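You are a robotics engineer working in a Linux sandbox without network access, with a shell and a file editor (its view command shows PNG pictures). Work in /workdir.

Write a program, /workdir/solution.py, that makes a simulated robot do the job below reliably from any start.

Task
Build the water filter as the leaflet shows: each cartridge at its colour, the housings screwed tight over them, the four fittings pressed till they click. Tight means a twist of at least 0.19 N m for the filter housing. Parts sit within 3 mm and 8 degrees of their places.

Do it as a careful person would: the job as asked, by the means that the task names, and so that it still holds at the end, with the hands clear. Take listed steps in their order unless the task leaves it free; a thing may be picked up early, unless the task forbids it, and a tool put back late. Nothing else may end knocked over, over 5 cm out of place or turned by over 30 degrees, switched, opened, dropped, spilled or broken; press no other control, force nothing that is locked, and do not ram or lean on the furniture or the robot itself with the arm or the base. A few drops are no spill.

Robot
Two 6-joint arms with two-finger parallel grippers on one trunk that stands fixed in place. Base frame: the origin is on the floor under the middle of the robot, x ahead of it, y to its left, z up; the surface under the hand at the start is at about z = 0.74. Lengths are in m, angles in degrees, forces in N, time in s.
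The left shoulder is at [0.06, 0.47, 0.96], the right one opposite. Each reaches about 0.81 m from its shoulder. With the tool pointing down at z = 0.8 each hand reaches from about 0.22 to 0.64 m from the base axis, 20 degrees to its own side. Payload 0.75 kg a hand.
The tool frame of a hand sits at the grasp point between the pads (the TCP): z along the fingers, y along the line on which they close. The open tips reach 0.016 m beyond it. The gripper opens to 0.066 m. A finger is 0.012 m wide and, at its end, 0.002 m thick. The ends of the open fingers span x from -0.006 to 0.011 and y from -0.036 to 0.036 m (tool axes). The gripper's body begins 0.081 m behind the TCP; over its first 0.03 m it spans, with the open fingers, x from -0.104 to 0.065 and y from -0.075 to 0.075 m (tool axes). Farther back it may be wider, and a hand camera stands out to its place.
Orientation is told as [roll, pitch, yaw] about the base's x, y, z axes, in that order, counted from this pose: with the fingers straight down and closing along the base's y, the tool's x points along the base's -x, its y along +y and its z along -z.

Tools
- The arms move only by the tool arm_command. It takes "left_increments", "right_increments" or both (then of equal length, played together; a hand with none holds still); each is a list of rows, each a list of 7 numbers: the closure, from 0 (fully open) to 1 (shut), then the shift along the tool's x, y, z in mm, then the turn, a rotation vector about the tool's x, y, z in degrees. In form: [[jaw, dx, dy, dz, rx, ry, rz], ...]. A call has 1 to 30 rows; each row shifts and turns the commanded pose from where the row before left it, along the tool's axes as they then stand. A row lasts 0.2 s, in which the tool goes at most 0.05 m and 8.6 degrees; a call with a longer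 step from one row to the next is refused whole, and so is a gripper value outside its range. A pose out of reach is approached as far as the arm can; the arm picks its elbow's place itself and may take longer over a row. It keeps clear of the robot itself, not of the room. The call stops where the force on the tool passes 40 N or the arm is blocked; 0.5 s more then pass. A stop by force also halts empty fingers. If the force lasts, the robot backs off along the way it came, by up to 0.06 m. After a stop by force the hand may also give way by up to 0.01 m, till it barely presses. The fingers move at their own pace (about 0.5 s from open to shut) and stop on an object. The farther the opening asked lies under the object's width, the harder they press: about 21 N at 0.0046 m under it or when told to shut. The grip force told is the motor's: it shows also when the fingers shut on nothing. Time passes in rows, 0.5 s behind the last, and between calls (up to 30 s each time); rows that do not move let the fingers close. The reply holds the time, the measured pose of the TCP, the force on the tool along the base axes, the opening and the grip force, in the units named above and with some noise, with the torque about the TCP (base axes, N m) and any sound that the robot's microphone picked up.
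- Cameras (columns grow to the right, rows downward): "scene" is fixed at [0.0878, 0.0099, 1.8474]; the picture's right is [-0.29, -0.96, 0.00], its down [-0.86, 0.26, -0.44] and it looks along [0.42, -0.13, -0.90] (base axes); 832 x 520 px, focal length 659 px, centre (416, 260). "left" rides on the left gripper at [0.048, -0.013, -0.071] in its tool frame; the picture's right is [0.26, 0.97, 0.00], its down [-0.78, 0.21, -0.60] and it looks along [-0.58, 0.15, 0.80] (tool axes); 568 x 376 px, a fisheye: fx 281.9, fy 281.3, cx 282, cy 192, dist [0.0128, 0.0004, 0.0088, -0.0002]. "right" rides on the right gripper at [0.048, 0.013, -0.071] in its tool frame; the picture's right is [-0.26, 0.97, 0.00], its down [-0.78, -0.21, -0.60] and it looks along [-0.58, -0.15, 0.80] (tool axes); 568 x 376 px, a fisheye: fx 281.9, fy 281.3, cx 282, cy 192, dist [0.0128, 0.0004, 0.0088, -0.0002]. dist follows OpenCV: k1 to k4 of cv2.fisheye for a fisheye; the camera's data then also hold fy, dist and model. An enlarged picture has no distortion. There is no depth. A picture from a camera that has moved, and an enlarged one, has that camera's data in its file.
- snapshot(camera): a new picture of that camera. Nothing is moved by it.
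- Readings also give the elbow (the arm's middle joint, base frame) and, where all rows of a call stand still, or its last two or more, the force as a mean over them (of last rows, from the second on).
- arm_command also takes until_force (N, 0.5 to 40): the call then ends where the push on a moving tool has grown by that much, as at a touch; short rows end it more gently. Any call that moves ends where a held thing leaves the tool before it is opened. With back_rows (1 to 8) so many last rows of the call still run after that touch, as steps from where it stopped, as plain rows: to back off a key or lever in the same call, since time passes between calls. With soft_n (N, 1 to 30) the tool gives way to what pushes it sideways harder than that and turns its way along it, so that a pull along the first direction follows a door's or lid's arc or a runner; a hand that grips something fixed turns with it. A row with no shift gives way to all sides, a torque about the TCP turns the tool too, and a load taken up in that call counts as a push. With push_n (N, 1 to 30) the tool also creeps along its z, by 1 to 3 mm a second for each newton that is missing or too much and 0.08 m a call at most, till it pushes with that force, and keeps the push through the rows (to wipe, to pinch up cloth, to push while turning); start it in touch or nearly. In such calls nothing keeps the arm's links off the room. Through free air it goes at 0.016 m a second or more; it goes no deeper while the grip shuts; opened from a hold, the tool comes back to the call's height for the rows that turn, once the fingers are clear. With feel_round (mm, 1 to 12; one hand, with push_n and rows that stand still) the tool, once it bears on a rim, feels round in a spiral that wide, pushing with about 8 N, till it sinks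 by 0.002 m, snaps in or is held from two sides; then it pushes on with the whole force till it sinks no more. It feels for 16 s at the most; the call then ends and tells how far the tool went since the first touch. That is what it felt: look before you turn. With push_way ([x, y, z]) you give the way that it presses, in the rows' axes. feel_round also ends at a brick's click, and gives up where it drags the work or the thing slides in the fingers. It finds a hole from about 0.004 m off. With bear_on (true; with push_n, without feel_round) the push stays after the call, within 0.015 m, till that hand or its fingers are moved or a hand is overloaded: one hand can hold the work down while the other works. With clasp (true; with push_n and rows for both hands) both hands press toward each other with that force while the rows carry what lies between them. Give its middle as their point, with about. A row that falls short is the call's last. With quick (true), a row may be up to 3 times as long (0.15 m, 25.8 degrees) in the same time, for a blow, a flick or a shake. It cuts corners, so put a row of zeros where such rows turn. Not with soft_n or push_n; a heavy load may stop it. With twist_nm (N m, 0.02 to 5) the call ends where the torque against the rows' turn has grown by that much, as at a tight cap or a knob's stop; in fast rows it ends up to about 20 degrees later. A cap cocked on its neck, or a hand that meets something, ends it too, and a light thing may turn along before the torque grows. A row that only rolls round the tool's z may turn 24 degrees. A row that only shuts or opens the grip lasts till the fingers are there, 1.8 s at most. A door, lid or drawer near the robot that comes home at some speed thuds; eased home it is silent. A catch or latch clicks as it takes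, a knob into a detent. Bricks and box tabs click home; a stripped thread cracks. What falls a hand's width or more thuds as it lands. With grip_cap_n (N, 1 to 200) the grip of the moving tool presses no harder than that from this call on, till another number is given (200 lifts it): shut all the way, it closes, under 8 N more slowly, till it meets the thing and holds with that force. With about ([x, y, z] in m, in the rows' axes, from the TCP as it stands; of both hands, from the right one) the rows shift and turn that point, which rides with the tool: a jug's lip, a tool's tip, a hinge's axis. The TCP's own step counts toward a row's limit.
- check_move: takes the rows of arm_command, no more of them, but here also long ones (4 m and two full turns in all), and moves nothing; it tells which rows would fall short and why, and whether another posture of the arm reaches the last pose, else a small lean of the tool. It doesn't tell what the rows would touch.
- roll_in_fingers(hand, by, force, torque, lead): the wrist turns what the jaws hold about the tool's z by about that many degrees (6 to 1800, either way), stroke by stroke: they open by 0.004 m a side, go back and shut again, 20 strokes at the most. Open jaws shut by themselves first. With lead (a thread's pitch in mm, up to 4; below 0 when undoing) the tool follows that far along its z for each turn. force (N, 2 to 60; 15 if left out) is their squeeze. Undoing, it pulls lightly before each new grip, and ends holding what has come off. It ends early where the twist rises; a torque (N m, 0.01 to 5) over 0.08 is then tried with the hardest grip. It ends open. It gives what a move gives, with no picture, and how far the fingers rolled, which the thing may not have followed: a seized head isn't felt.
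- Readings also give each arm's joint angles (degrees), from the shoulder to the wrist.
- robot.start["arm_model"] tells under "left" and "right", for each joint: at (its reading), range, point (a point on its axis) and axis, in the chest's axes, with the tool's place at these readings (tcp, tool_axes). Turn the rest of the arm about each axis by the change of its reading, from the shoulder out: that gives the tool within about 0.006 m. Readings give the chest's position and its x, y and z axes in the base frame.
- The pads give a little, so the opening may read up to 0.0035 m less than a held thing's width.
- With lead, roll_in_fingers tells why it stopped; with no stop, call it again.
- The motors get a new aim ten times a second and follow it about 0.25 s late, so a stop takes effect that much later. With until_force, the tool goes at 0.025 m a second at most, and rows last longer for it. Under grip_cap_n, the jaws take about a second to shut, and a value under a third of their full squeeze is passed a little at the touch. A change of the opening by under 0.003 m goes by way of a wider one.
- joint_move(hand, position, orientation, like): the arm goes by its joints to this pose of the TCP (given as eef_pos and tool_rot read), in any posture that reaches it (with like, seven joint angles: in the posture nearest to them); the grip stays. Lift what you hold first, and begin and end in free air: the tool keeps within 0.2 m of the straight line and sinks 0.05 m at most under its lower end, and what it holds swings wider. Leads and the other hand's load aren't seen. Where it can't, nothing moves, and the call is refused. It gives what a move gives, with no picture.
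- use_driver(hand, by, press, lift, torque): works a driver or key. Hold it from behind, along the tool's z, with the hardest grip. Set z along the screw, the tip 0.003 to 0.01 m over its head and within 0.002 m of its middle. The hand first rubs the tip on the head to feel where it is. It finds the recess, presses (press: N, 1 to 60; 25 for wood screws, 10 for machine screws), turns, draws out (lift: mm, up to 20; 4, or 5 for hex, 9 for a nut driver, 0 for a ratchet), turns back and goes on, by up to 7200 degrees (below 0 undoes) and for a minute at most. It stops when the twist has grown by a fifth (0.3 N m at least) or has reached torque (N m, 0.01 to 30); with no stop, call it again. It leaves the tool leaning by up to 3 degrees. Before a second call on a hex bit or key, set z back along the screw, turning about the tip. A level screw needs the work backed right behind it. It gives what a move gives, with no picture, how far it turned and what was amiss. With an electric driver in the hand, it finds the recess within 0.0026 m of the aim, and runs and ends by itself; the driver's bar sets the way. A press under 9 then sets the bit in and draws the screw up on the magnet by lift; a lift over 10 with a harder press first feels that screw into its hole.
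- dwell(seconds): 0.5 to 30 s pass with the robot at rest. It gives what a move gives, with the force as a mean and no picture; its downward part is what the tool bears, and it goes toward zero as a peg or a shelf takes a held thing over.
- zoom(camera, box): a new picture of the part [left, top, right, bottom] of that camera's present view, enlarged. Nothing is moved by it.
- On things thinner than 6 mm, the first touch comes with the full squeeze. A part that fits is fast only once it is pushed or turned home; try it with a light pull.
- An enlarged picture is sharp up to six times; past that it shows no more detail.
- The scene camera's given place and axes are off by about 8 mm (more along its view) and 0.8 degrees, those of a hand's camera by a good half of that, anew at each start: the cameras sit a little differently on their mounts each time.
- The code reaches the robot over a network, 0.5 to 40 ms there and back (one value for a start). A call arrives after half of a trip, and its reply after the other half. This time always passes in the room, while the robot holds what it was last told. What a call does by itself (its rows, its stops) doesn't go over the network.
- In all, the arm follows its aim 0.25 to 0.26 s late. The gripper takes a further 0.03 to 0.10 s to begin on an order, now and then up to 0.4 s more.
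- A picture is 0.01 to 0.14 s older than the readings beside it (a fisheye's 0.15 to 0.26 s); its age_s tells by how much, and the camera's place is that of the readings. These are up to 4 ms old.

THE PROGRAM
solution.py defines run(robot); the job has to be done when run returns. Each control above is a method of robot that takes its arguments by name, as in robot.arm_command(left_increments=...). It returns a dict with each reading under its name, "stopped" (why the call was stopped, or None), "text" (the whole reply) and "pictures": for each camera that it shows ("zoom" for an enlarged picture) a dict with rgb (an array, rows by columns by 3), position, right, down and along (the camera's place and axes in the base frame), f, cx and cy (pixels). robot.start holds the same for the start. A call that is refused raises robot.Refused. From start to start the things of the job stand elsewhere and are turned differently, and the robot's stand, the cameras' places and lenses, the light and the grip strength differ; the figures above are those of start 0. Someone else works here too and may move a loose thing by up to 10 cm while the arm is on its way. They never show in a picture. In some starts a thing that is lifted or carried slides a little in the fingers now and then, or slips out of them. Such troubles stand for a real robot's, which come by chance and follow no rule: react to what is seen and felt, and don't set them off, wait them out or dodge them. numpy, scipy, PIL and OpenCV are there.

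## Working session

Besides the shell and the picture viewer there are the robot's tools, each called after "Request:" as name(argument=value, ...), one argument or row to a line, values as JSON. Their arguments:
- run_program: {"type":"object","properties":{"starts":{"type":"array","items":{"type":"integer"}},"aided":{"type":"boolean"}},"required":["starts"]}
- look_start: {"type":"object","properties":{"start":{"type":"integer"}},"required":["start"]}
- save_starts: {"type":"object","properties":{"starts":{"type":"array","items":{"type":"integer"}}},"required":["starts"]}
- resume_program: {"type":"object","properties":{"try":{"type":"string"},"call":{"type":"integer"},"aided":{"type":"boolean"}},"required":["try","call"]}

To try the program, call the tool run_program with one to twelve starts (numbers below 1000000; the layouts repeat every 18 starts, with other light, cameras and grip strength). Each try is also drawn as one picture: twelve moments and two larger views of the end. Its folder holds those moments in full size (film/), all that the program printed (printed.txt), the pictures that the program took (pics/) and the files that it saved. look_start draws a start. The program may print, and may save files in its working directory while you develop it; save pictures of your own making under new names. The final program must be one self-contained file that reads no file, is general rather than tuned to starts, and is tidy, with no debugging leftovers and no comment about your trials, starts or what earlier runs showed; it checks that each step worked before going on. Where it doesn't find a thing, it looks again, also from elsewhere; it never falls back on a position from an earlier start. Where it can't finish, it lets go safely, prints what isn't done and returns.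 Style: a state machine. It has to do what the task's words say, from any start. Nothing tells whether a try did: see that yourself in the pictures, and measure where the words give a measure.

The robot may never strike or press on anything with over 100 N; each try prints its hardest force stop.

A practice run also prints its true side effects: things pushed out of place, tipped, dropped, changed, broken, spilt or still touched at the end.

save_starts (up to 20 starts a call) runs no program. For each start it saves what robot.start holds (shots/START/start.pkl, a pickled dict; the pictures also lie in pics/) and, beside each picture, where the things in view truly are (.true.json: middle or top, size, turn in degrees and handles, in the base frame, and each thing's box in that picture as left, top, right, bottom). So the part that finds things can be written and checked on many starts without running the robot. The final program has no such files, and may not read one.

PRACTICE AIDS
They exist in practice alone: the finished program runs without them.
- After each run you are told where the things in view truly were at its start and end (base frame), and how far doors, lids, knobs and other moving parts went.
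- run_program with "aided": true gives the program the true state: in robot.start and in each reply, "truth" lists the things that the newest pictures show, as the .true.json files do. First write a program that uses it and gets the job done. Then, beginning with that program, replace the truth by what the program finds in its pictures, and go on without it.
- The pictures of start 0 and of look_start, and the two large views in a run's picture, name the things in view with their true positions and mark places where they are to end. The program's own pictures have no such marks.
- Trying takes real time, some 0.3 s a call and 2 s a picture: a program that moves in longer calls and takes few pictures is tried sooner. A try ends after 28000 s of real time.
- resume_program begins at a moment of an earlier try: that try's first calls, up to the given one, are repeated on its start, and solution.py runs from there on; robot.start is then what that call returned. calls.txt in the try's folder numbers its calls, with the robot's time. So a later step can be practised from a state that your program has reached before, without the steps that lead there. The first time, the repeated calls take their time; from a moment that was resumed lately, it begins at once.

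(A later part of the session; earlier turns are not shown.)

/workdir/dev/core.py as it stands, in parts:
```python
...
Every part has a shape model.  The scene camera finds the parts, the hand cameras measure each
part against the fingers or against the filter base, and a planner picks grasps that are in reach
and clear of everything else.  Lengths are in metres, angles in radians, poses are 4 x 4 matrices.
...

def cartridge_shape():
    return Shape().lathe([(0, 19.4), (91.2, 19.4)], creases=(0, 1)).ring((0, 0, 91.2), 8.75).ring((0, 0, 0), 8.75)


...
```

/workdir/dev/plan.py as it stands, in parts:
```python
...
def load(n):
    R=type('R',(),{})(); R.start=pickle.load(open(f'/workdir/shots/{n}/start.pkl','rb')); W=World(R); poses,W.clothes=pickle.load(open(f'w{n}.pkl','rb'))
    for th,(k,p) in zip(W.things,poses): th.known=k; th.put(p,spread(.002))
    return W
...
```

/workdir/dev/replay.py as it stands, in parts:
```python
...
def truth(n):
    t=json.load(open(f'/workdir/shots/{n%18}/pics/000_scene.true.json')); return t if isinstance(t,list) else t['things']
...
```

```bash
cd /workdir; cat dev/dbg.py; cat dev/show.sh; cat dev/ck.py; cat mont.py
```

```text
"""dev hooks: logging, overlays, checkpoints. Nothing here goes into the final file."""
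import sys,core,pickle,time,os,traceback,builtins
from core import *
import shapefit
np.set_printoptions(precision=1,suppress=True,linewidth=220)
S=dict(n=0,calls=0,job=None,t=0,f=None,last=None,verbose=False)
def log(*a,show=False):
    if S['f'] is None: S['f']=open('log.txt','a')
    print(f"[{S['calls']} t{S['t']:.0f}]",*a,file=S['f'],flush=True)
    if show or S['verbose']: builtins.print(f"[{S['calls']}]",*a)
core.print=lambda *a: log(*a,show=not str(a[0]).startswith('Setback'))
class Rob:
    def __init__(s,r): s._r=r; s.start=r.start; s.Refused=r.Refused
    def __getattr__(s,k):
        f=getattr(s._r,k)
        def g(**kw):
            r=f(**kw); S['calls']+=1; S['t']=r.get('time_s') or S['t']
            if r.get('truth'): S['truth']=r['truth']; pickle.dump((S['calls'],r['truth']),open('truth.pkl','ab'))
            h=[l[:170] for l in r['text'].split('\n') if not l.startswith(('time_s','left_','right_','chest','stops so','stopped')) and 'joints allow' not in l] if k not in('zoom','snapshot') else []
            if h or r.get('stopped'): log('  !!',*h,(r.get('stopped') or '')[:110])
            return r
        return g
def wrap_(cls,name,before=None,after=None):
    f=getattr(cls,name)
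    def g(self,*a,**k):
        if before: before(self,*a,**k)
        r=f(self,*a,**k)
        if after: after(r,self,*a,**k)
        return r
    g.__name__=name; setattr(cls,name,g)
def keep(r,self,*a,**k): S['last']=(self,r)
wrap_(Fitter,'refine',after=keep)
def m0(self,view,thing,*a,**k): S['last']=None; S['p0']=inverse(view.camera.pose)@thing.pose; S['c0']=view.camera.pose
def m1(r,self,view,thing,*a,**k):
    if S['last'] is None: log('    see',thing.kind.name,r); return
    F,m=S['last']; tw=twist_between(S['c0']@S['p0'],m.pose,apply(m.pose,thing.pivot)); S['n']+=1
    log(f"    see#{S['n']}",thing.kind.name,r,f'sup {m.support:.2f} n {m.count} st {m.strain:.1f}',tw[:3]/MM,tw[3:]/DEG)
    if view.camera is not self.camera or not r:
        try: cv2.imwrite(f"v{S['n']:03d}.jpg",shapefit.draw(F,m.pose,crop=False,size=568)[...,::-1],[1,80])
        except Exception as e: log('draw',e)
wrap_(World,'measure',m0,m1)
def line1(r,self,goal,*a,**k):
    t=twist_between(goal,self.pose,goal[:3,3]); log('   line z',round(goal[2,3],4),'err',t[:3]/MM,t[3:]/DEG,'F',self.reply[self.side+'_contact_force'])
wrap_(Arm,'line',after=line1)
def cmd1(r,s,aims,rest=0,**k):
    pickle.dump((S['calls'],s.side,s.aim,s.readings,S.get('prev'),rest,s.aim_known,s.reply[s.side+'_contact_force'],s.reply[s.side+'_wrist_torque'],s.held is not None,sys._getframe(2).f_code.co_name),open('cmd.pkl','ab'))
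wrap_(Arm,'command',lambda s,*a,**k:S.update(prev=(s.aim,s.readings)),cmd1)
def go1(r,self,arm,q):
    goal=arm.tool_at(q); t=twist_between(goal,arm.pose,goal[:3,3]); log('   go',arm.side,(q/DEG).round().astype(int),'err',t[:3]/MM,t[3:]/DEG)
wrap_(Skills,'go',after=go1)
wrap_(Arm,'grip',after=lambda r,s,o,**k: log('   grip',round(o,4),'gap',s.gap,s.reply[s.side+'_finger_force'],'F',s.reply[s.side+'_contact_force']))
def push1(r,s,force,*a,**k):
    th=s.held; log('   push',force,'F',s.reply[s.side+'_contact_force'],'' if th is None else (inverse(S['job'].world.base.pose)@th.pose)[:3,3]/MM)
wrap_(Arm,'push',after=push1)
wrap_(Skills,'lower',after=lambda r,s,leg,*a: log('  lower ->',round(r/MM,1),'off',(inverse(leg.stop.pose)@leg.thing.pose)[:3,3]/MM))
def seated(r,s,arm,th): log('  seated',th.kind.name,r,th.local[:3,3]/MM,'tilt %.1f yaw %.1f'%(np.degrees(np.arccos(min(th.local[2,2],1))),heading(th.local[:3,0])/DEG))
wrap_(Skills,'see_seated',after=seated)
wrap_(World,'is_there',after=lambda r,s,v,th: r is False and log('    not there',th.kind.name,round(S['last'][1].support,2),S['last'][1].count))
wrap_(Planner,'best_stroke',after=lambda r,*a: log('  stroke',r and (r.arm.side,round(r.lean/DEG),round((r.first-r.last)/DEG))))
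wrap_(Skills,'swing',after=lambda r,s,st,az,**k: log('   swing at %.0f twist %.2f'%(st.at/DEG,st.arm.twist/np.cos(st.lean)),'F',st.arm.force,'err',(apply(st.arm.pose,PINCH)-apply(s.screw_tool(st,st.at),PINCH))/MM))
wrap_(Skills,'turn',after=lambda r,s,st,*a: log('  turn %.0f+%.0f'%(S['job'].step.turned/DEG,r[0]/DEG),r[1]))
def drv(aims,*a,f=core.drive,**k):
    r=f(aims,*a,**k)
    if len(aims)>1: log('   both',r,*[(s.pose[:3,3]/MM,s.force,s.gap) for s in aims])
    return r
core.drive=drv
wrap_(Mover,'nearer',after=lambda r,*a: log('  nearer',r and (r.move.round(3).tolist(),[p.kind.name for p in r.blockers],round(r.cost,1))))
def places(r,w): log('  survey',*[f"{t.kind.name.split()[-1][:3]}{'' if t.known else '?'}({t.middle[0]*1e3:.0f},{t.middle[1]*1e3:.0f},{t.middle[2]*1e3:.0f};{np.degrees(np.arccos(np.clip(t.pose[2,2],-1,1))):.0f})" for t in w.things],'yaw %.0f'%(heading(w.base.pose[:,0])/DEG))
wrap_(World,'survey',after=places)
def desc(leg):
    a=leg.thing.pose@leg.grasp; T=leg.stop.pose@leg.grasp; s=leg.stop.support
    return f"{leg.thing.kind.name} {leg.arm.side} w{leg.width/MM:.0f} {np.degrees(np.arccos(-a[2,2])):.0f}>{np.degrees(np.arccos(-T[2,2])):.0f} {'table' if s is None else s.kind.name} c{leg.cost:.1f}"
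def save(job,state):
    W=job.world; rb=W.robot; W.robot=None; P=job.planner.grasps; job.planner.grasps=None
    for a in W.arms: a.robot=None
    class Pk(pickle.Pickler):
        def persistent_id(s,o):
            if isinstance(o,Kind): return ('k',o.name)
            if isinstance(o,np.ndarray) and o.ndim==3 and o.dtype==np.uint8: return ('z',o.shape)
    Pk(open(f"ck{S['calls']}.pkl",'wb')).dump((job,state,S['n']))
    W.robot=rb; job.planner.grasps=P
    for a in W.arms: a.robot=rb
def load(path,robot):
    kinds={k.name:k for k in vars(core).values() if isinstance(k,Kind)}
    class U(pickle.Unpickler):
        def persistent_load(s,p): return kinds[p[1]] if p[0]=='k' else np.zeros(p[1],np.uint8)
    job,state,S['n']=U(open(path,'rb')).load(); W=job.world; W.robot=robot; job.planner.grasps={k:Grasps(k) for k in GRIPS}
    for a in W.arms: a.robot=robot
    for t in W.things: t.shape=t.kind.shape
    S['calls']=int(path.split('ck')[-1][:-4]); return job,state
class Halt(BaseException): pass
def hook_states(until):
    for name in [n for n,f in vars(Job).items() if callable(f) and n in STATES]:
        def b(self,name=name):
            if until and not S.get('free') and until(self,name): raise Halt
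            log(name.upper(),desc(self.leg) if name=='pick' else self.slide.move.round(3).tolist() if name=='move_board' else ''); save(self,name)
        wrap_(Job,name,b)
STATES='look_round choose pick put screw tidy inspect move_board search set_down seat release'.split()
def main(robot,ck=None,until=None,verbose=False,then=None):
    S['verbose']=verbose; R=Rob(robot); t=time.time(); c=time.process_time(); hook_states(until)
    try:
        if ck: job,state=load(ck,R); S['job']=job; job.run(getattr(job,state))
        else: job=S['job']=Job(R); job.run(job.look_round)
    except Halt:
        S['free']=True
        try:
            if then: S['job'].run(getattr(S['job'],then))
        except Exception: log(traceback.format_exc()[-700:],show=True)
    except Exception: log(traceback.format_exc()[-700:],show=True)
    log(f"END t{S['t']:.0f} real {time.time()-t:.0f} cpu {time.process_time()-c:.0f}",''.join('x' if s.done else '.' for s in S['job'].steps),'setbacks',open('log.txt').read().count('Setback:'),show=True)
# usage: show.sh RUN START [from call] [to call] [pattern]
awk -v a=${3:-0} -v b=${4:-99999} '{n=substr($1,2)+0; if(n>=a&&n<=b)print}' /workdir/runs/$1_start$2/log.txt | grep -E "${5:-PICK|Setback|MOVE_|TIDY|INSPECT|SET_DOWN|SEARCH|seated|stroke|END|heard: (pop|thud|crack)|Traceback}" | sed 's/  */ /g' | cut -c1-${W:-130}
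import dbg,sys
from core import *
from types import SimpleNamespace as NS
np.set_printoptions(precision=3,suppress=True,linewidth=200)
def ck(path):
    job,state=dbg.load('/workdir/runs/'+path,NS(Refused=KeyError)); return job,job.world,job.planner
def why(W,P,th,top=5):
    G=P.grasps[th.kind]; print(th.kind.name,th.middle,'z',th.pose[:3,2])
    for arm in W.arms:
        w=G.way_in(th.pose[2,:3]); tools=th.pose@G.poses; reach=w&np.isfinite(P.strain(arm,tools,(0,.025))); res=[]
        for j in np.nonzero(reach)[0]:
            c,r,room=gripper_balls(opening_for(G.widths[j])); pts=place_points(tools[j:j+1],c)
            g=[(P.clearance(pts,r+room,[])[0],'table')]+[(P.clearance(pts,r+room,[(t.shape,t.pose)])[0],t.kind.name) for t in W.known(th)]+[(P.clearance(pts,r+room,[(W.clothes,np.eye(4))])[0],'cloth'),(P.clearance(pts,r+room,[(TRUNK,np.eye(4))])[0],'trunk')]
            m=min(g,key=lambda e:e[0]); res.append((float(round(m[0]/MM,1)),m[1],round(G.widths[j]/MM),round(np.degrees(np.arccos(-tools[j,2,2])))))
        print('  ',arm.side,'dist %.3f'%norm((th.middle-arm.shoulder)[:2]),'reach',reach.sum(),sorted(res)[::-1][:top])
import sys,cv2,numpy as np
# usage: mont.py RUN_startN n1 n2 ... (overlay numbers) -> pics/a.png
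ims=[cv2.imread(f'/workdir/runs/{a.split(":")[0]}/v{int(a.split(":")[1]):03d}.jpg') for a in sys.argv[1:]]
ims=[cv2.resize(i,(500,int(500*i.shape[0]/i.shape[1]))) for i in ims]; c=min(3,len(ims))
W=np.zeros((500*((len(ims)+c-1)//c),500*c,3),np.uint8)
for k,i in enumerate(ims): W[k//c*500:k//c*500+i.shape[0],k%c*500:k%c*500+500]=i[:500]
cv2.imwrite('/workdir/pics/a.png',W)
```

```bash
cd /workdir; for s in 36 37 38 39 40 41 42 43 44 45 49 53; do echo "== $s: $(grep -c . runs/022_start$s/log.txt) lines; $(grep -i 'setback' runs/022_start$s/printed.txt | sed 's/Setback: //' | sort | uniq -c | tr -s ' ' | tr '\n' ';')"; done
```

```text
== 36: 798 lines;  1 [623] END t875 real 2228 cpu 113 xxxxxxxxxx setbacks 3;
== 37: 768 lines;  1 [619] END t899 real 2171 cpu 137 xxxxxxxxxx setbacks 3;
== 38: 1457 lines;  1 [1053] END t1247 real 3546 cpu 184 xxx.xx.... setbacks 10;
== 39: 1366 lines;  1 [1003] END t1240 real 3394 cpu 169 xxx..x.... setbacks 10;
== 40: 1106 lines;  1 [833] END t1063 real 2853 cpu 148 xxxxxxxxxx setbacks 5;
== 41: 1315 lines;  1 [963] END t1317 real 3316 cpu 222 xxxxxxxxx. setbacks 11;
== 42: 706 lines;  1 [591] END t933 real 2279 cpu 114 xxxxxxxx.. setbacks 14;
== 43: 1063 lines;  1 [842] END t1386 real 3263 cpu 182 xxxxxxxxxx setbacks 3;
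== 44: 879 lines;  1 [704] END t1093 real 2695 cpu 122 xxxxxxxxxx setbacks 2;
== 45: 696 lines;  1 [571] END t902 real 2295 cpu 144 xxxxxxxx.. setbacks 14;
== 49: 880 lines;  1 [709] END t1074 real 2605 cpu 138 xxxxxxxxxx setbacks 3;
== 53: 1155 lines;  1 [925] END t1535 real 3567 cpu 212 xxxxxxxxx. setbacks 11;
```

```bash
cd /workdir; for s in 36 37 41 43 44 49 53; do echo "== $s"; W=110 sh dev/show.sh 022 $s 0 99999 'PICK|Setback|MOVE_|SET_DOWN|heard: (pop|thud|crack)|Traceback' | awk '{printf "%s | ",$0}' | sed 's/ cartridge//g; s/filter base/base/g; s/Setback: the/SB/g; s/PICK //g; s/ t[0-9]*\]/]/g'; echo; done
```

```text
== 36
[32] sediment right w39 12>12 base c0.0 | [54] carbon left w39 24>24 base c0.1 | [87] fine left w39 34>34 base c0.1 | [110] housing right w54 24>24 base c0.0 | [218] housing right w54 12>12 base c0.0 | [292] housing right w54 34>34 base c0.2 | [294] SB housing is not where it was. | [302] housing right w54 34>34 base c0.2 | [394] vent stopper right w16 12>12 base c0.1 | [424] tap knob right w26 12>12 base c0.1 | [447] inlet elbow left w34 42>48 board c3.4 | [473] inlet elbow right w34 23>24 base c0.3 | [497] spout right w25 41>58 board c7.7 | [500] SB spout needs another grasp. | [501] spout right w9 7>6 table c8.1 | [519] spout right w25 51>43 board c3.0 | [541] spout right w25 35>34 base c0.4 | [608] SB spout does not go in. | 
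== 37
[35] spout right w9 3>7 table c16.3 | [40] SB spout needs another grasp. | [41] spout right w9 8>6 table c17.4 | [60] sediment right w39 25>25 base c0.0 | [81] carbon right w39 51>51 base c1.3 | [104] fine left w39 51>51 table c2.9 | [134] fine right w39 24>24 base c0.0 | [159] housing right w54 12>12 base c0.0 | [233] housing right w54 1>0 base c0.0 | [308] housing right w54 53>52 table c5.6 | [310] SB housing needs another grasp. | [311] housing right w54 44>43 table c6.1 | [329] housing right w54 32>58 base c0.6 | [409] vent stopper left w16 34>34 base c0.4 | [425] SB base is not where it was. | [448] tap knob right w26 24>24 base c0.2 | [473] inlet elbow left w34 30>30 table c9.2 | [495] inlet elbow left w34 7>6 table c6.1 | [512] inlet elbow left w34 27>64 board c3.6 | [541] inlet elbow left w18 34>34 base c0.3 | [563] spout right w25 52>43 board c3.2 | [591] spout right w25 34>34 base c0.4 | 
== 41
[32] MOVE_BOARD [-0.085, -0.0, 0.0] | [73] fine left w39 24>24 base c0.0 | [99] carbon left w39 34>34 base c0.3 | [121] sediment left w39 49>51 base c0.7 | [145] housing right w54 12>12 base c0.0 | [219] housing right w54 0>0 base c0.0 | [291] housing right w54 12>12 base c0.0 | [368] vent stopper left w16 24>24 base c0.2 | [395] tap knob right w26 34>34 base c1.8 | [420] inlet elbow left w34 30>30 table c7.2 | [439] inlet elbow left w34 34>56 board c4.6 | [464] inlet elbow left w18 43>43 base c1.7 | [484] SB inlet elbow does not sit in its place. | [485] inlet elbow left w18 43>43 base c1.7 | [494] !! heard: pop  | [506] spout right w25 44>51 board c5.7 | [517] SB spout can't be put there as it is held. | [517] SB spout can't be put there as it is held. | [517] SET_DOWN  | [526] spout right w25 43>51 board c3.9 | [569] SB spout can't be put there as it is held. |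 [569] SB spout can't be put there as it is held. | [569] SET_DOWN  | [578] spout right w25 40>58 board c4.2 | [639] SB spout does not go in. | [688] SB spout does not go in. | [688] SET_DOWN  | [697] spout right w25 40>58 board c4.2 | [759] SB spout does not go in. | [811] SB spout does not go in. | [811] SET_DOWN  | [819] spout right w25 40>58 board c4.2 | [879] SB spout does not go in. | [929] SB spout does not go in. | [929] SET_DOWN  | 
== 43
[32] spout right w25 4>16 table c9.2 | [49] MOVE_BOARD [-0.11, -0.0, 0.0] | [92] fine right w39 34>33 base c0.1 | [118] sediment left w39 24>23 base c0.1 | [144] carbon left w39 43>42 base c0.4 | [193] housing right w54 34>33 base c0.2 | [322] housing right w54 24>23 base c0.2 | [451] housing right w54 24>23 base c0.2 | [561] vent stopper right w16 12>11 base c0.1 | [589] tap knob right w26 43>41 base c0.7 | [615] inlet elbow left w34 4>2 table c5.2 | [635] inlet elbow left w34 42>48 board c3.1 | [658] inlet elbow left w18 34>33 base c0.3 | [683] spout left w25 47>51 board c5.5 | [708] spout left w25 8>12 board c2.5 | [718] SB fingers missed the spout. | [719] spout left w25 6>12 board c2.5 | [748] SB spout can't be put there as it is held. | [748] SB spout can't be put there as it is held. | [748] SET_DOWN  | [756] spout left w25 3>0 board c2.4 | [778] spout right w25 36>33 base c0.4 | 
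== 44
[33] sediment right w39 34>34 base c0.1 | [55] carbon left w39 12>12 table c2.3 | [85] carbon right w39 43>43 base c0.3 | [113] fine left w39 42>43 table c2.8 | [133] fine right w39 43>43 base c0.4 | [159] housing right w54 34>34 base c0.2 | [286] housing right w54 24>24 base c0.0 | [401] housing right w54 12>12 base c0.0 | [483] vent stopper left w16 34>34 base c0.5 | [536] tap knob right w26 8>12 base c0.1 | [562] inlet elbow right w34 19>18 table c6.1 | [578] inlet elbow left w34 42>48 board c3.2 | [602] inlet elbow left w18 34>34 base c0.3 | [627] spout right w25 47>51 board c3.3 | [642] SB spout can't be put there as it is held. | [642] SB spout can't be put there as it is held. | [642] SET_DOWN  | [651] spout right w25 43>51 board c4.2 | [676] spout right w25 34>34 base c0.4 | 
== 49
[33] MOVE_BOARD [-0.085, 0.0, 0.0] | [74] fine left w39 24>24 base c0.0 | [100] sediment right w39 34>34 base c0.1 | [130] carbon left w39 34>34 base c0.3 | [155] housing right w54 25>24 base c0.0 | [269] housing right w54 13>12 base c0.0 | [347] housing right w54 1>0 base c0.0 | [422] vent stopper left w16 34>34 base c0.3 | [450] tap knob right w26 0>0 table c2.2 | [470] tap knob left w26 12>12 base c0.1 | [497] inlet elbow left w34 2>2 table c6.6 | [515] inlet elbow left w34 34>56 board c4.5 | [535] inlet elbow left w18 44>43 base c1.7 | [560] SB inlet elbow does not sit in its place. | [561] inlet elbow left w18 43>43 base c1.7 | [570] !! heard: pop  | [587] spout left w25 7>6 table c6.3 | [589] SB spout needs another grasp. | [590] spout right w25 11>7 table c6.4 | [609] spout right w25 46>51 board c3.7 | [618] SB fingers missed the spout. | [619] spout right w25 53>43 board c3.8 | [641] spout right w25 43>43 base c1.1 | 
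== 53
[33] sediment right w39 36>34 base c0.1 | [58] carbon left w39 57>58 base c1.1 | [95] fine left w39 24>24 table c2.1 | [113] fine right w39 12>12 base c0.0 | [138] housing right w54 43>43 base c0.3 | [140] SB housing is not where it was. | [148] housing right w54 43>43 base c0.3 | [299] housing right w54 34>34 base c0.2 | [423] housing right w54 37>34 table c5.0 | [443] housing right w54 46>58 base c0.6 | [539] vent stopper right w16 24>24 base c0.2 | [560] tap knob right w26 17>12 base c0.0 | [585] inlet elbow left w39 53>56 table c17.6 | [603] inlet elbow right w34 23>22 table c5.4 | [623] inlet elbow left w34 35>56 board c3.2 | [647] inlet elbow left w18 34>34 base c0.2 | [669] spout right w25 40>58 board c3.2 | [679] SB spout slipped out of the fingers. | [688] spout right w25 40>58 board c3.2 | [700] SB fingers missed the spout. | [701] spout left w25 49>51 board c4.0 | [716] SB spout can't be put there as it is held. | [716] SB spout can't be put there as it is held. | [716] SET_DOWN  | [724] spout right w25 36>58 board c3.3 | [768] spout right w25 41>34 base c0.7 | [777] SB fingers missed the spout. | [778] spout right w25 45>43 base c1.6 | [838] SB spout does not go in. | [888] SB spout does not go in. | [888] SET_DOWN  | [895] SB spout is not where it was. | [904] spout right w25 43>43 board c4.0 | [916] SB spout can't be put there as it is held. | [916] SB spout can't be put there as it is held. | [916] SET_DOWN  | 
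```

```bash
cd /workdir; W=150 sh dev/show.sh 022 41 506 612 'PICK|Setback|see|lower|grip|SET_D|!!'; echo; W=150 sh dev/show.sh 022 44 627 680 'PICK|Setback|see.*spout|lower|grip|SET_D|!!'
```

```text
[506 t717] PICK spout right w25 44>51 board c5.7
[511 t739] see#163 spout True sup 0.81 n 144 st 2.0 [-0.1 0.1 0.5] [-2.1 2.9 0.7]
[513 t741] see#164 spout True sup 0.83 n 169 st 2.6 [ 0.2 -0.9 -0.7] [-5.8 -1.9 0.4]
[515 t744] grip 0 gap 0.0234 33.1 F [-3.0, -2.1, 3.2]
[517 t745] see#165 spout True sup 0.92 n 219 st 2.0 [ 0.9 -1. -2. ] [ 4.5 -3.3 2.2]
[517 t745] Setback: the spout can't be put there as it is held.
[517 t745] Setback: the spout can't be put there as it is held.
[517 t745] SET_DOWN 
[519 t751] see#166 spout True sup 0.89 n 220 st 0.8 [-0.2 -0.3 -0. ] [-0.6 -0.5 0.1]
[521 t754] lower -> -0.9 off [0.9 1. 0.1]
[523 t756] grip 0.0389 gap 0.0383 0.0 F [-0.9, -0.9, 0.9]
[525 t758] see#167 spout True sup 0.88 n 140 st 0.8 [-0.3 -0.6 0.1] [ 1.5 -0. 0.7]
[526 t758] PICK spout right w25 43>51 board c3.9
[528 t771] see#168 spout True sup 0.89 n 343 st 2.8 [ 0.1 -0.2 -1.3] [-1.6 6.1 -0.4]
[530 t773] see#169 spout True sup 0.91 n 315 st 1.5 [ 0.4 -0.1 -0.1] [-0.7 -2.7 0.1]
[534 t777] grip 0 gap 0.0233 33.3 F [0.8, -0.5, -0.5]
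[536 t779] see#170 spout True sup 0.86 n 253 st 1.3 [-0.2 0.6 0.6] [-1.7 0.2 1.3]
[538 t786] see#171 board True sup 0.95 n 383 st 1.6 [-0. 0.8 -0.2] [ 0.3 -0.1 0. ]
[538 t786] see#172 spout True sup 0.94 n 207 st 0.9 [-0.4 -0.7 0.1] [ 0.3 0.5 -1.5]
[540 t788] see#173 board True sup 0.98 n 422 st 1.2 [ 0.4 -0.1 0.1] [ 0.1 -0. -0. ]
[540 t788] see#174 spout True sup 0.93 n 204 st 0.7 [ 0.5 0.3 -0. ] [-0.5 1.1 0.5]
[542 t790] see#175 board True sup 0.98 n 383 st 0.9 [-0. 0.1 -0. ] [ 0.1 -0. -0. ]
[542 t790] see#176 spout True sup 0.93 n 207 st 0.8 [-0.8 -0.4 0.2] [ 0.4 -0.4 -0.9]
[543 t792] lower -> 13.4 off [-1.4 1.6 13.4]
[545 t793] see#177 board True sup 0.98 n 418 st 0.5 [-0.1 0. -0.2] [0.1 0. 0. ]
[545 t793] see#178 spout True sup 0.94 n 207 st 0.4 [-0.1 -0.1 -0.1] [-0.1 0.1 -0.8]
[547 t795] see#179 board True sup 0.98 n 424 st 0.2 [ 0. 0. -0.] [ 0. -0. 0.]
[547 t795] see#180 spout True sup 0.94 n 207 st 0.4 [-0. -0.1 -0. ] [-0.1 0.1 -0.4]
[549 t796] see#181 board True sup 0.99 n 389 st 0.3 [-0.1 0.1 -0.1] [ 0. -0. -0.]
[549 t796] see#182 spout True sup 0.94 n 207 st 0.4 [-0. -0. 0.1] [ 0. 0.1 -0.3]
[550 t798] lower -> 11.7 off [-0.4 -0.2 11.7]
[552 t800] see#183 board True sup 0.99 n 429 st 0.8 [ 0.1 -0.4 -0. ] [-0. -0. 0.]
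[552 t800] see#184 spout True sup 0.93 n 208 st 0.5 [0.1 0.1 0.1] [-0.4 0.8 -0.2]
[554 t801] see#185 board True sup 0.99 n 438 st 0.3 [ 0.1 0.1 -0.1] [ 0. 0. -0.]
[554 t801] see#186 spout True sup 0.94 n 208 st 0.4 [ 0. 0. -0.1] [-0. -0. -0.1]
[556 t803] see#187 board True sup 0.99 n 429 st 1.0 [-0.1 0.4 0.1] [ 0.1 -0. -0. ]
[556 t803] see#188 spout True sup 0.94 n 208 st 0.4 [ 0. 0. -0.] [ 0.1 -0.1 -0.1]
[559 t808] lower -> 13.5 off [-2.5 0.4 13.5]
[561 t809] see#189 board True sup 0.99 n 471 st 0.2 [ 0.1 -0. -0. ] [ 0. -0. -0.]
[561 t809] see#190 spout True sup 0.93 n 208 st 0.5 [-0.3 -0.1 -0. ] [ 0. 0.1 -0.9]
[563 t811] see#191 board True sup 0.98 n 450 st 1.0 [-0.2 -0.3 -0.2] [-0. 0. 0.1]
[563 t811] see#192 spout True sup 0.94 n 208 st 0.4 [ 0.1 0. -0. ] [-0.1 0.1 -0.3]
[565 t813] see#193 board True sup 0.99 n 444 st 0.9 [0. 0.4 0.1] [ 0. -0. -0.1]
[565 t813] see#194 spout True sup 0.94 n 208 st 0.4 [-0.1 -0.1 0. ] [ 0.1 0. -0.4]
[567 t816] lower -> 11.8 off [ 0.1 0.1 11.8]
[569 t817] see#195 board True sup 0.99 n 472 st 0.4 [ 0.1 -0.1 -0.1] [ 0. 0. -0.]
[569 t817] see#196 spout True sup 0.94 n 220 st 1.3 [1.4 0.7 0.1] [-1.5 3.1 -0.1]
[569 t817] Setback: the spout can't be put there as it is held.
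[569 t817] Setback: the spout can't be put there as it is held.
[569 t817] SET_DOWN 
[572 t826] see#197 spout True sup 0.90 n 276 st 0.6 [0.1 0.1 0.1] [0.2 0.3 0.2]
[573 t828] lower -> 1.1 off [ 0.8 -1.2 0.8]
[575 t831] grip 0.0389 gap 0.0382 0.1 F [-3.2, -2.3, 1.1]
[577 t833] see#198 spout True sup 0.87 n 285 st 1.2 [-0.2 0.3 -0.6] [-1.1 3.2 -0.6]
[578 t833] PICK spout right w25 40>58 board c4.2
[580 t840] see#199 spout True sup 0.87 n 304 st 1.0 [ 0.1 0.2 -0.4] [-1.2 0.7 0. ]
[582 t842] see#200 spout True sup 0.89 n 279 st 2.1 [ 0.7 0.3 -1. ] [-0.2 -1.5 0.1]
[585 t846] grip 0 gap 0.0236 33.2 F [7.7, 4.2, 0.7]
[587 t848] see#201 spout True sup 0.90 n 282 st 1.1 [-0.2 -0.3 0.4] [ 0. 1.7 -0.9]
[589 t855] see#202 board True sup 0.96 n 788 st 0.2 [-0.1 -0. -0.1] [-0. 0. 0.]
[589 t855] see#203 spout True sup 0.95 n 212 st 0.7 [ 0.1 -0.4 0. ] [ 0.1 0.1 -1. ]
[591 t857] see#204 board True sup 0.94 n 921 st 0.3 [-0.1 0.1 -0. ] [0. 0. 0.]
[591 t857] see#205 spout True sup 0.95 n 213 st 0.5 [ 0. -0.1 -0. ] [-0.1 -0. -0.5]
[594 t861] lower -> 13.1 off [ 1.7 1.3 13.1]
[596 t862] see#206 board True sup 0.94 n 907 st 0.1 [ 0. 0. -0.1] [-0. 0. 0.]
[596 t862] see#207 spout True sup 0.95 n 217 st 0.5 [-0. -0. 0.1] [-0.2 -0.1 -0.6]
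[598 t864] see#208 board True sup 0.95 n 742 st 0.1 [-0. -0. -0.] [0. 0. 0.]
[598 t864] see#209 spout True sup 0.95 n 219 st 0.4 [-0. -0.1 -0.1] [-0. -0. -0.3]
[600 t866] see#210 board True sup 0.94 n 912 st 0.1 [-0. 0. -0.1] [0. 0. 0.]
[600 t866] see#211 spout True sup 0.95 n 218 st 0.4 [-0. -0. 0.] [-0.1 0. -0.2]
[603 t870] lower -> 13.2 off [ 1.1 1.9 13.2]
[605 t871] see#212 board True sup 0.95 n 861 st 0.2 [ 0. 0.1 -0.1] [ 0. 0. -0.]
[605 t871] see#213 spout True sup 0.95 n 219 st 0.4 [-0. 0. -0.] [ 0. -0.1 -0.2]
[607 t873] see#214 board True sup 0.95 n 733 st 0.3 [ 0. -0.2 -0.1] [-0. 0. 0.]
[607 t873] see#215 spout True sup 0.95 n 219 st 0.4 [ 0. -0. -0.] [-0.1 0. -0.2]
[609 t875] see#216 board True sup 0.93 n 914 st 0.3 [-0.2 0.1 -0. ] [0. 0. 0.]
[609 t875] see#217 spout True sup 0.95 n 219 st 0.4 [-0. -0. 0.1] [-0.1 -0. -0. ]
[612 t879] lower -> 13.2 off [ 0.8 1.8 13.2]

[627 t958] PICK spout right w25 47>51 board c3.3
[633 t981] see#181 spout True sup 0.84 n 120 st 4.8 [ 1.3 -3.7 -6.5] [ -5.6 -10.2 1.4]
[636 t984] see#182 spout True sup 0.83 n 154 st 1.7 [-0.3 -0.3 -3.3] [1.8 3. 0.4]
[638 t987] grip 0 gap 0.0238 33.0 F [1.5, 0.9, 2.7]
[640 t989] see#183 spout True sup 0.92 n 226 st 1.8 [-0.4 1.1 0.3] [-3.7 2.4 1.3]
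[642 t994] see#185 spout True sup 0.92 n 197 st 2.0 [ 1.8 0.5 -0.6] [-0.3 2.5 1.1]
[642 t994] Setback: the spout can't be put there as it is held.
[642 t994] Setback: the spout can't be put there as it is held.
[642 t994] SET_DOWN 
[645 t1007] see#186 spout True sup 0.89 n 206 st 1.6 [-0.6 -0.5 -1.3] [-0.7 2. 0. ]
[646 t1009] lower -> -2.8 off [ 0.8 2.5 -0.5]
[648 t1012] grip 0.0389 gap 0.0393 0.1 F [-3.6, -1.4, 0.3]
[650 t1013] see#187 spout True sup 0.82 n 139 st 1.1 [-0.5 0.8 -0.1] [-1. 0.1 -2.3]
[651 t1013] PICK spout right w25 43>51 board c4.2
[653 t1021] see#188 spout True sup 0.82 n 133 st 0.9 [ 0.2 0. -0.5] [ 0.3 0.2 -0.3]
[655 t1022] see#189 spout True sup 0.84 n 156 st 0.8 [0.1 0.1 0.2] [-0.4 -0.6 0.3]
[659 t1027] grip 0 gap 0.0234 33.3 F [-1.3, -1.0, 0.2]
[661 t1029] see#190 spout True sup 0.90 n 220 st 1.8 [-0.6 1. 0.2] [-4.6 -2.7 1.6]
[664 t1042] see#192 spout True sup 0.92 n 210 st 0.7 [-0.1 -0.3 -0.1] [0.2 0.2 0.5]
[666 t1044] see#194 spout True sup 0.91 n 210 st 0.5 [-0. -0.1 -0.1] [ 0.3 -0.3 0.5]
[671 t1050] lower -> -1.1 off [ 0.1 0.4 -1.1]
[673 t1052] grip 0.0389 gap 0.0383 0.1 F [0.3, 2.9, 6.7]
[675 t1054] see#195 spout True sup 0.89 n 284 st 1.1 [ 1. -0.1 0.8] [ 0. -0. 1.6]
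[676 t1054] PICK spout right w25 34>34 filter base c0.4
[678 t1060] see#196 spout True sup 0.94 n 270 st 0.9 [ 0.5 -0. -1.1] [ 0.8 0.5 -0.1]
[680 t1062] see#197 spout True sup 0.90 n 275 st 2.7 [-1. -0.4 -0.1] [-0.4 0.1 0.5]
```

```bash
cd /workdir; python3 mont.py 022_start41:175 022_start41:176 022_start41:186 022_start41:204 022_start41:205 022_start41:211; cd dev; cat > t20.py <<'E'
from ck import *
import builtins,pickle
p=builtins.print
def truths(run):
    f=open(f'/workdir/runs/{run}/truth.pkl','rb'); out=[]
    while True:
        try: out.append(pickle.load(f))
        except EOFError: return out
T=truths('022_start41')
p(len(T)); 
for c,t in T:
    if c in (525,542,549,591,609): p(c,[x for x in t if 'spout' in str(x.get('name'))or 'board' in str(x.get('name')) or 'block' in str(x.get('name'))or 'holder' in str(x.get('name'))])
E
python3 t20.py | cut -c1-900
```

```text
963
525 [{'name': 'spout', 'centre': [0.445, -0.305, 0.759], 'size': [0.025, 0.069, 0.11], 'yaw': -130.0, 'tilt': 96, 'foot_top_z': [0.74, 0.777]}, {'name': 'water filter parts board', 'centre': [0.447, -0.07, 0.752], 'size': [0.634, 0.34, 0.025], 'yaw': -90.0, 'tilt': 0, 'foot_top_z': [0.74, 0.765]}]
542 [{'name': 'spout', 'centre': [0.352, 0.116, 0.824], 'size': [0.025, 0.069, 0.11], 'yaw': 30.0, 'tilt': 3, 'foot_top_z': [0.768, 0.88]}, {'name': 'water filter parts board', 'centre': [0.447, -0.07, 0.752], 'size': [0.634, 0.34, 0.025], 'yaw': -90.0, 'tilt': 0, 'foot_top_z': [0.74, 0.765]}]
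549 [{'name': 'spout', 'centre': [0.352, 0.116, 0.824], 'size': [0.025, 0.069, 0.11], 'yaw': 32.0, 'tilt': 3, 'foot_top_z': [0.768, 0.88]}, {'name': 'water filter parts board', 'centre': [0.447, -0.07, 0.752], 'size': [0.634, 0.34, 0.025], 'yaw': -90.0, 'tilt': 0, 'foot_top_z': [0.74, 0.765]}]
591 [{'name': 'spout', 'centre': [0.364, 0.194, 0.822], 'size': [0.025, 0.069, 0.11], 'yaw': 91.0, 'tilt': 3, 'foot_top_z': [0.766, 0.878]}, {'name': 'water filter parts board', 'centre': [0.447, -0.07, 0.752], 'size': [0.634, 0.34, 0.025], 'yaw': -90.0, 'tilt': 0, 'foot_top_z': [0.74, 0.765]}]
609 [{'name': 'spout', 'centre': [0.364, 0.195, 0.824], 'size': [0.025, 0.069, 0.11], 'yaw': 92.0, 'tilt': 4, 'foot_top_z': [0.768, 0.88]}, {'name': 'water filter parts board', 'centre': [0.447, -0.07, 0.752], 'size': [0.634, 0.34, 0.025], 'yaw': -90.0, 'tilt': 0, 'foot_top_z': [0.74, 0.765]}]
```

View /workdir/pics/a.png

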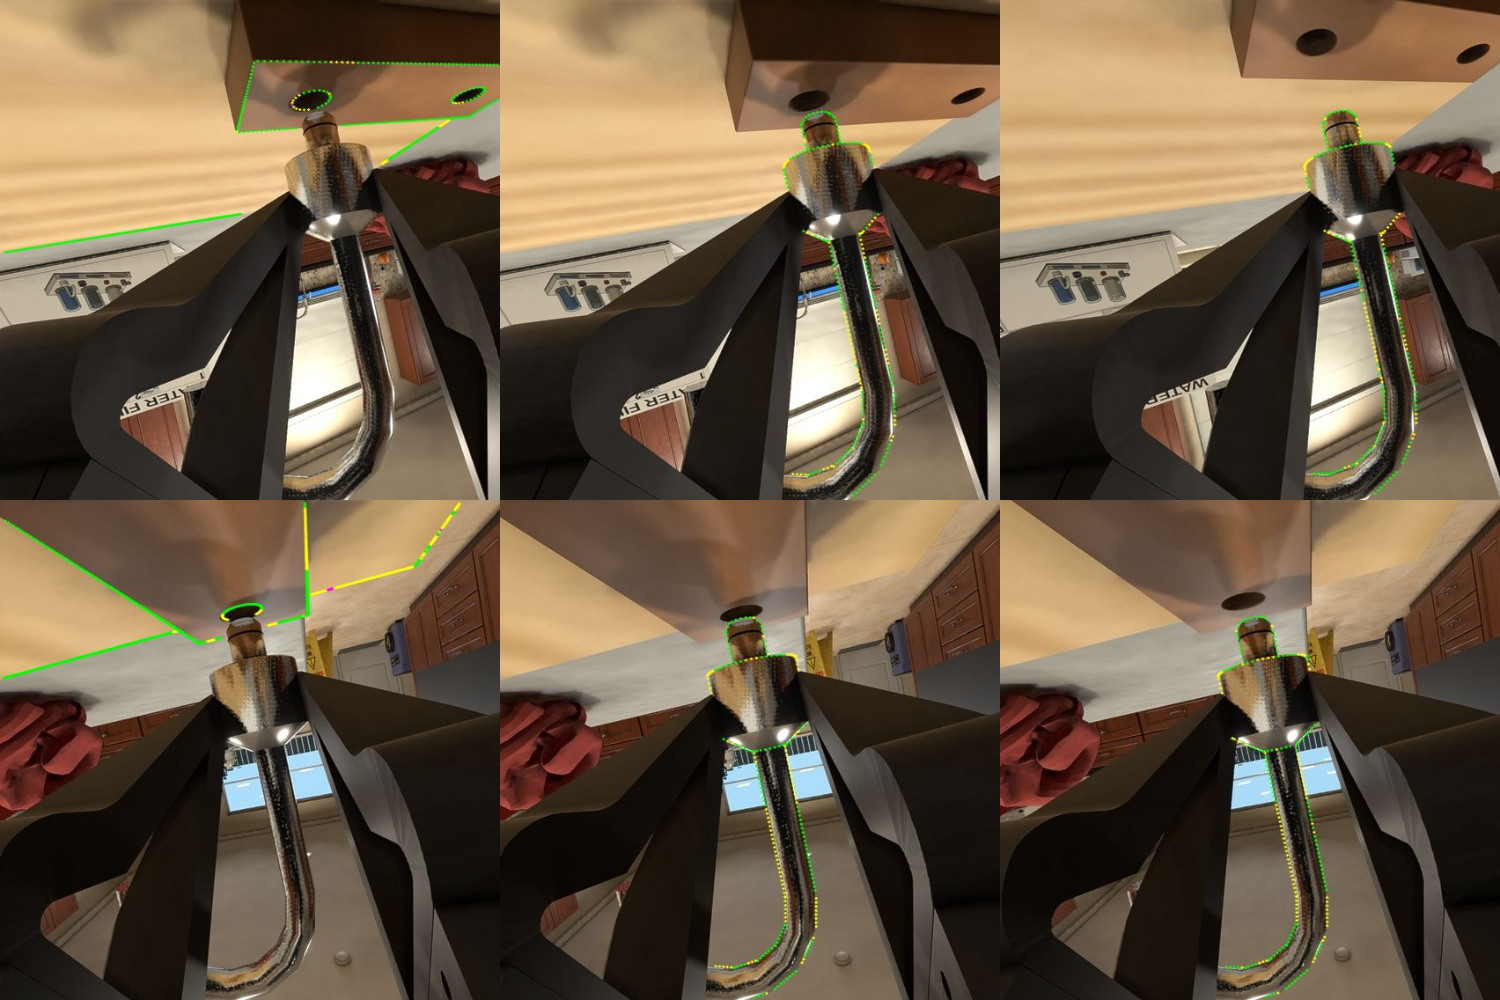

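```bash
cd /workdir; W=150 sh dev/show.sh 022 41 536 568 'line|lower| go |!!'; echo;  W=150 sh dev/show.sh 022 41 587 640 'line|lower| go |!!'
```

```text
[537 t786] go right [ 75 53 67 -67 36 93] err [-0.3 -0.3 1.3] [ 0.1 -0.2 -0.1]
[539 t788] line z 0.8221 err [ 0. -2. -2.9] [-0.3 0.2 -0.5] F [0.9, 6.8, -4.1]
[541 t790] line z 0.8051 err [-0.2 0.7 -0.1] [ 0.2 -0.1 0.2] F [-1.3, -7.6, 2.9]
[543 t792] line z 0.7941 err [0.5 1.7 7. ] [ 0.6 -0.4 -0.1] F [-3.7, -8.3, 6.9]
[543 t792] lower -> 13.4 off [-1.4 1.6 13.4]
[544 t793] line z 0.812 err [ 1. -1.1 -1.6] [-0.1 0.2 0.2] F [1.7, 8.1, -5.4]
[546 t795] line z 0.8222 err [ 0.2 0.3 -0.4] [-0.2 -0.1 -0.1] F [2.4, 8.0, -5.4]
[548 t796] line z 0.8053 err [-0.8 -0.2 -0.3] [-0.1 -0.1 -0.2] F [0.0, 1.4, 1.9]
[550 t798] line z 0.7942 err [-0.5 0.2 5.3] [-0. -0.3 -0. ] F [-5.6, -10.8, 10.8]
[550 t798] lower -> 11.7 off [-0.4 -0.2 11.7]
[551 t800] line z 0.8122 err [ 1.6 -2.4 -1.3] [-0.3 0.2 -0.2] F [1.4, 5.0, -5.4]
[553 t801] line z 0.8219 err [-0.3 0.8 -0.3] [0.2 0.3 0.3] F [2.8, 8.5, -4.4]
[555 t803] line z 0.805 err [0.8 0.1 1. ] [ 0.1 -0.3 0.1] F [-1.6, -6.2, 1.9]
[557 t805] line z 0.8062 err [ 0. -0.7 -1. ] [-0. -0.2 0. ] F [2.1, 5.9, -5.2]
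[558 t806] line z 0.8062 err [0.2 1.4 1.8] [ 0. -0.1 0. ] F [0.5, 0.7, -3.9]
[559 t808] line z 0.7943 err [0. 2.5 7. ] [ 0.4 -0.6 0.3] F [-1.6, -3.5, 5.6]
[559 t808] lower -> 13.5 off [-2.5 0.4 13.5]
[560 t809] line z 0.8122 err [0.5 0.4 0.2] [ 0.2 -0.2 0.2] F [2.3, 7.7, -4.5]
[562 t811] line z 0.8223 err [ 1. -0.2 -0.7] [-0. -0.2 -0. ] F [2.7, 8.3, -5.9]
[564 t813] line z 0.8052 err [0.5 0.3 1.7] [ 0.2 -0. 0. ] F [-0.1, 1.3, 2.2]
[566 t814] line z 0.8069 err [-0.2 0.5 0.3] [-0.2 0.1 0.3] F [1.6, 7.5, -6.0]
[567 t816] line z 0.7942 err [-0.6 1.2 5.4] [-0.2 -0.5 0.5] F [-4.8, -12.8, 8.1]
[567 t816] lower -> 11.8 off [ 0.1 0.1 11.8]
[568 t817] line z 0.8122 err [ 0.5 -1.5 -1.4] [-0.4 0.1 -0.3] F [2.5, 7.0, -6.5]

[588 t855] go right [ 60 60 56 76 25 -90] err [-1. -0. -2.2] [-0.2 -0. 0.4]
[590 t857] line z 0.803 err [-0.1 -1.8 -2.1] [-0.2 0.3 -0.1] F [-4.8, -6.6, 3.2]
[592 t858] line z 0.8011 err [-0.3 -1.1 -1.2] [-0.2 0.1 -0.2] F [-4.2, -6.0, 3.5]
[593 t859] line z 0.8011 err [-0.3 0.5 -0.6] [-0.2 -0.3 0.3] F [-5.2, -6.7, 3.4]
[594 t861] line z 0.792 err [1.6 1. 6.7] [ 0.4 -0.2 0.1] F [-4.6, -7.7, 8.0]
[594 t861] lower -> 13.1 off [ 1.7 1.3 13.1]
[595 t862] line z 0.81 err [-0.7 -2.4 -5.4] [-0.7 0.3 0. ] F [2.4, 4.7, -4.6]
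[597 t864] line z 0.8199 err [-0. -0.2 -0.2] [-0.1 -0.1 -0.1] F [4.2, 6.7, -5.2]
[599 t866] line z 0.803 err [-1.4 0.2 0.6] [ 0. -0.2 0.1] F [-5.9, -7.2, 3.0]
[601 t867] line z 0.8037 err [1. 0. 0.8] [ 0.1 -0.1 -0.2] F [-4.0, -6.0, 2.7]
[602 t868] line z 0.8037 err [1.1 0.2 1.1] [ 0.3 -0.2 -0.1] F [-1.8, -2.4, 2.3]
[603 t870] line z 0.7919 err [1.1 1.5 6.7] [0.8 0.1 0. ] F [-4.7, -7.5, 6.6]
[603 t870] lower -> 13.2 off [ 1.1 1.9 13.2]
[604 t871] line z 0.8098 err [-1. -1.5 -0.9] [-0.1 0.5 0.4] F [4.9, 8.7, -6.8]
[606 t873] line z 0.82 err [ 1.7 -0.8 -0.2] [ 0.2 0.1 -0.3] F [5.4, 8.4, -5.4]
[608 t875] line z 0.8029 err [ 0.1 -0.6 0.1] [ 0. 0.1 -0.3] F [-4.8, -6.9, 3.5]
[610 t877] line z 0.803 err [-0.4 0.3 -0.3] [-0.2 0.2 0. ] F [2.6, 4.4, -5.5]
[611 t878] line z 0.803 err [ 0.5 -0.5 -1. ] [-0.3 0. -0.2] F [4.4, 8.1, -6.1]
[612 t879] line z 0.7919 err [1.2 2.7 6.7] [ 0.7 -0. -0.2] F [-4.7, -7.9, 6.8]
[612 t879] lower -> 13.2 off [ 0.8 1.8 13.2]
[613 t881] line z 0.8098 err [ 0.8 0.1 -1.1] [-0.1 -0.1 -0.1] F [4.7, 8.4, -6.0]
[615 t882] line z 0.8199 err [-0.9 -1.3 -2.3] [-0.3 0.3 -0.1] F [4.0, 6.3, -5.7]
[617 t884] line z 0.8028 err [-1.1 1.1 -0.4] [0.2 0.1 0.2] F [-4.2, -6.6, 3.8]
[619 t886] line z 0.8028 err [2.8 0. 1.5] [ 0.2 0.1 -0.3] F [0.1, 0.9, -3.6]
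[620 t887] line z 0.8028 err [ 1.1 -0.2 1. ] [ 0.2 -0.4 0. ] F [5.7, 8.4, -5.6]
[621 t888] line z 0.7918 err [0.2 1.9 6.7] [ 0.7 -0.3 0. ] F [-2.9, -7.2, 6.6]
[621 t888] lower -> 13.2 off [ 1.6 2. 13.2]
[622 t890] line z 0.8097 err [-0.3 -0.1 -0.8] [-0.1 -0.2 0.2] F [4.2, 6.9, -5.4]
[624 t892] line z 0.8199 err [0.3 0.3 0.2] [-0. -0.1 0.1] F [4.3, 7.6, -5.8]
[626 t894] line z 0.8029 err [-1.2 0.5 -0.7] [-0.2 -0.2 0.1] F [-4.0, -6.8, 4.2]
[628 t895] line z 0.8021 err [-0.7 0.3 -1.5] [ 0.1 -0. 0.1] F [-5.0, -7.6, 2.7]
[629 t896] line z 0.8021 err [-0.1 -0.9 -1.3] [-0.4 0.1 -0.1] F [5.0, 7.7, -5.5]
[630 t898] line z 0.7919 err [1.2 1.6 6.8] [ 0.6 -0.1 -0.2] F [-4.9, -8.0, 6.6]
[630 t898] lower -> 13.3 off [ 1.6 3.3 13.3]
[631 t899] line z 0.8098 err [ 1. -0.6 -2. ] [-0. 0.1 0.1] F [4.9, 7.7, -6.0]
[633 t901] line z 0.82 err [ 1.5 -1.1 0.1] [-0. 0.1 -0.4] F [4.9, 8.9, -6.2]
[635 t903] line z 0.803 err [-0.8 0.3 1.4] [0.2 0.1 0.2] F [-3.3, -6.4, 3.0]
[637 t905] line z 0.7919 err [1.1 1.9 6.7] [ 0.8 -0.4 -0.3] F [-2.3, -3.9, 5.5]
[637 t905] lower -> 13.1 off [ 0. 2.7 13.1]
[638 t907] line z 0.8098 err [ 0.2 -0.9 -0.4] [-0.1 0.1 -0.1] F [4.7, 8.2, -7.4]
[639 t907] Setback: the spout does not go in.
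[640 t908] line z 0.82 err [-0.3 -1.8 -3.1] [-0.5 0.1 0.2] F [1.0, 3.8, -4.3]
```

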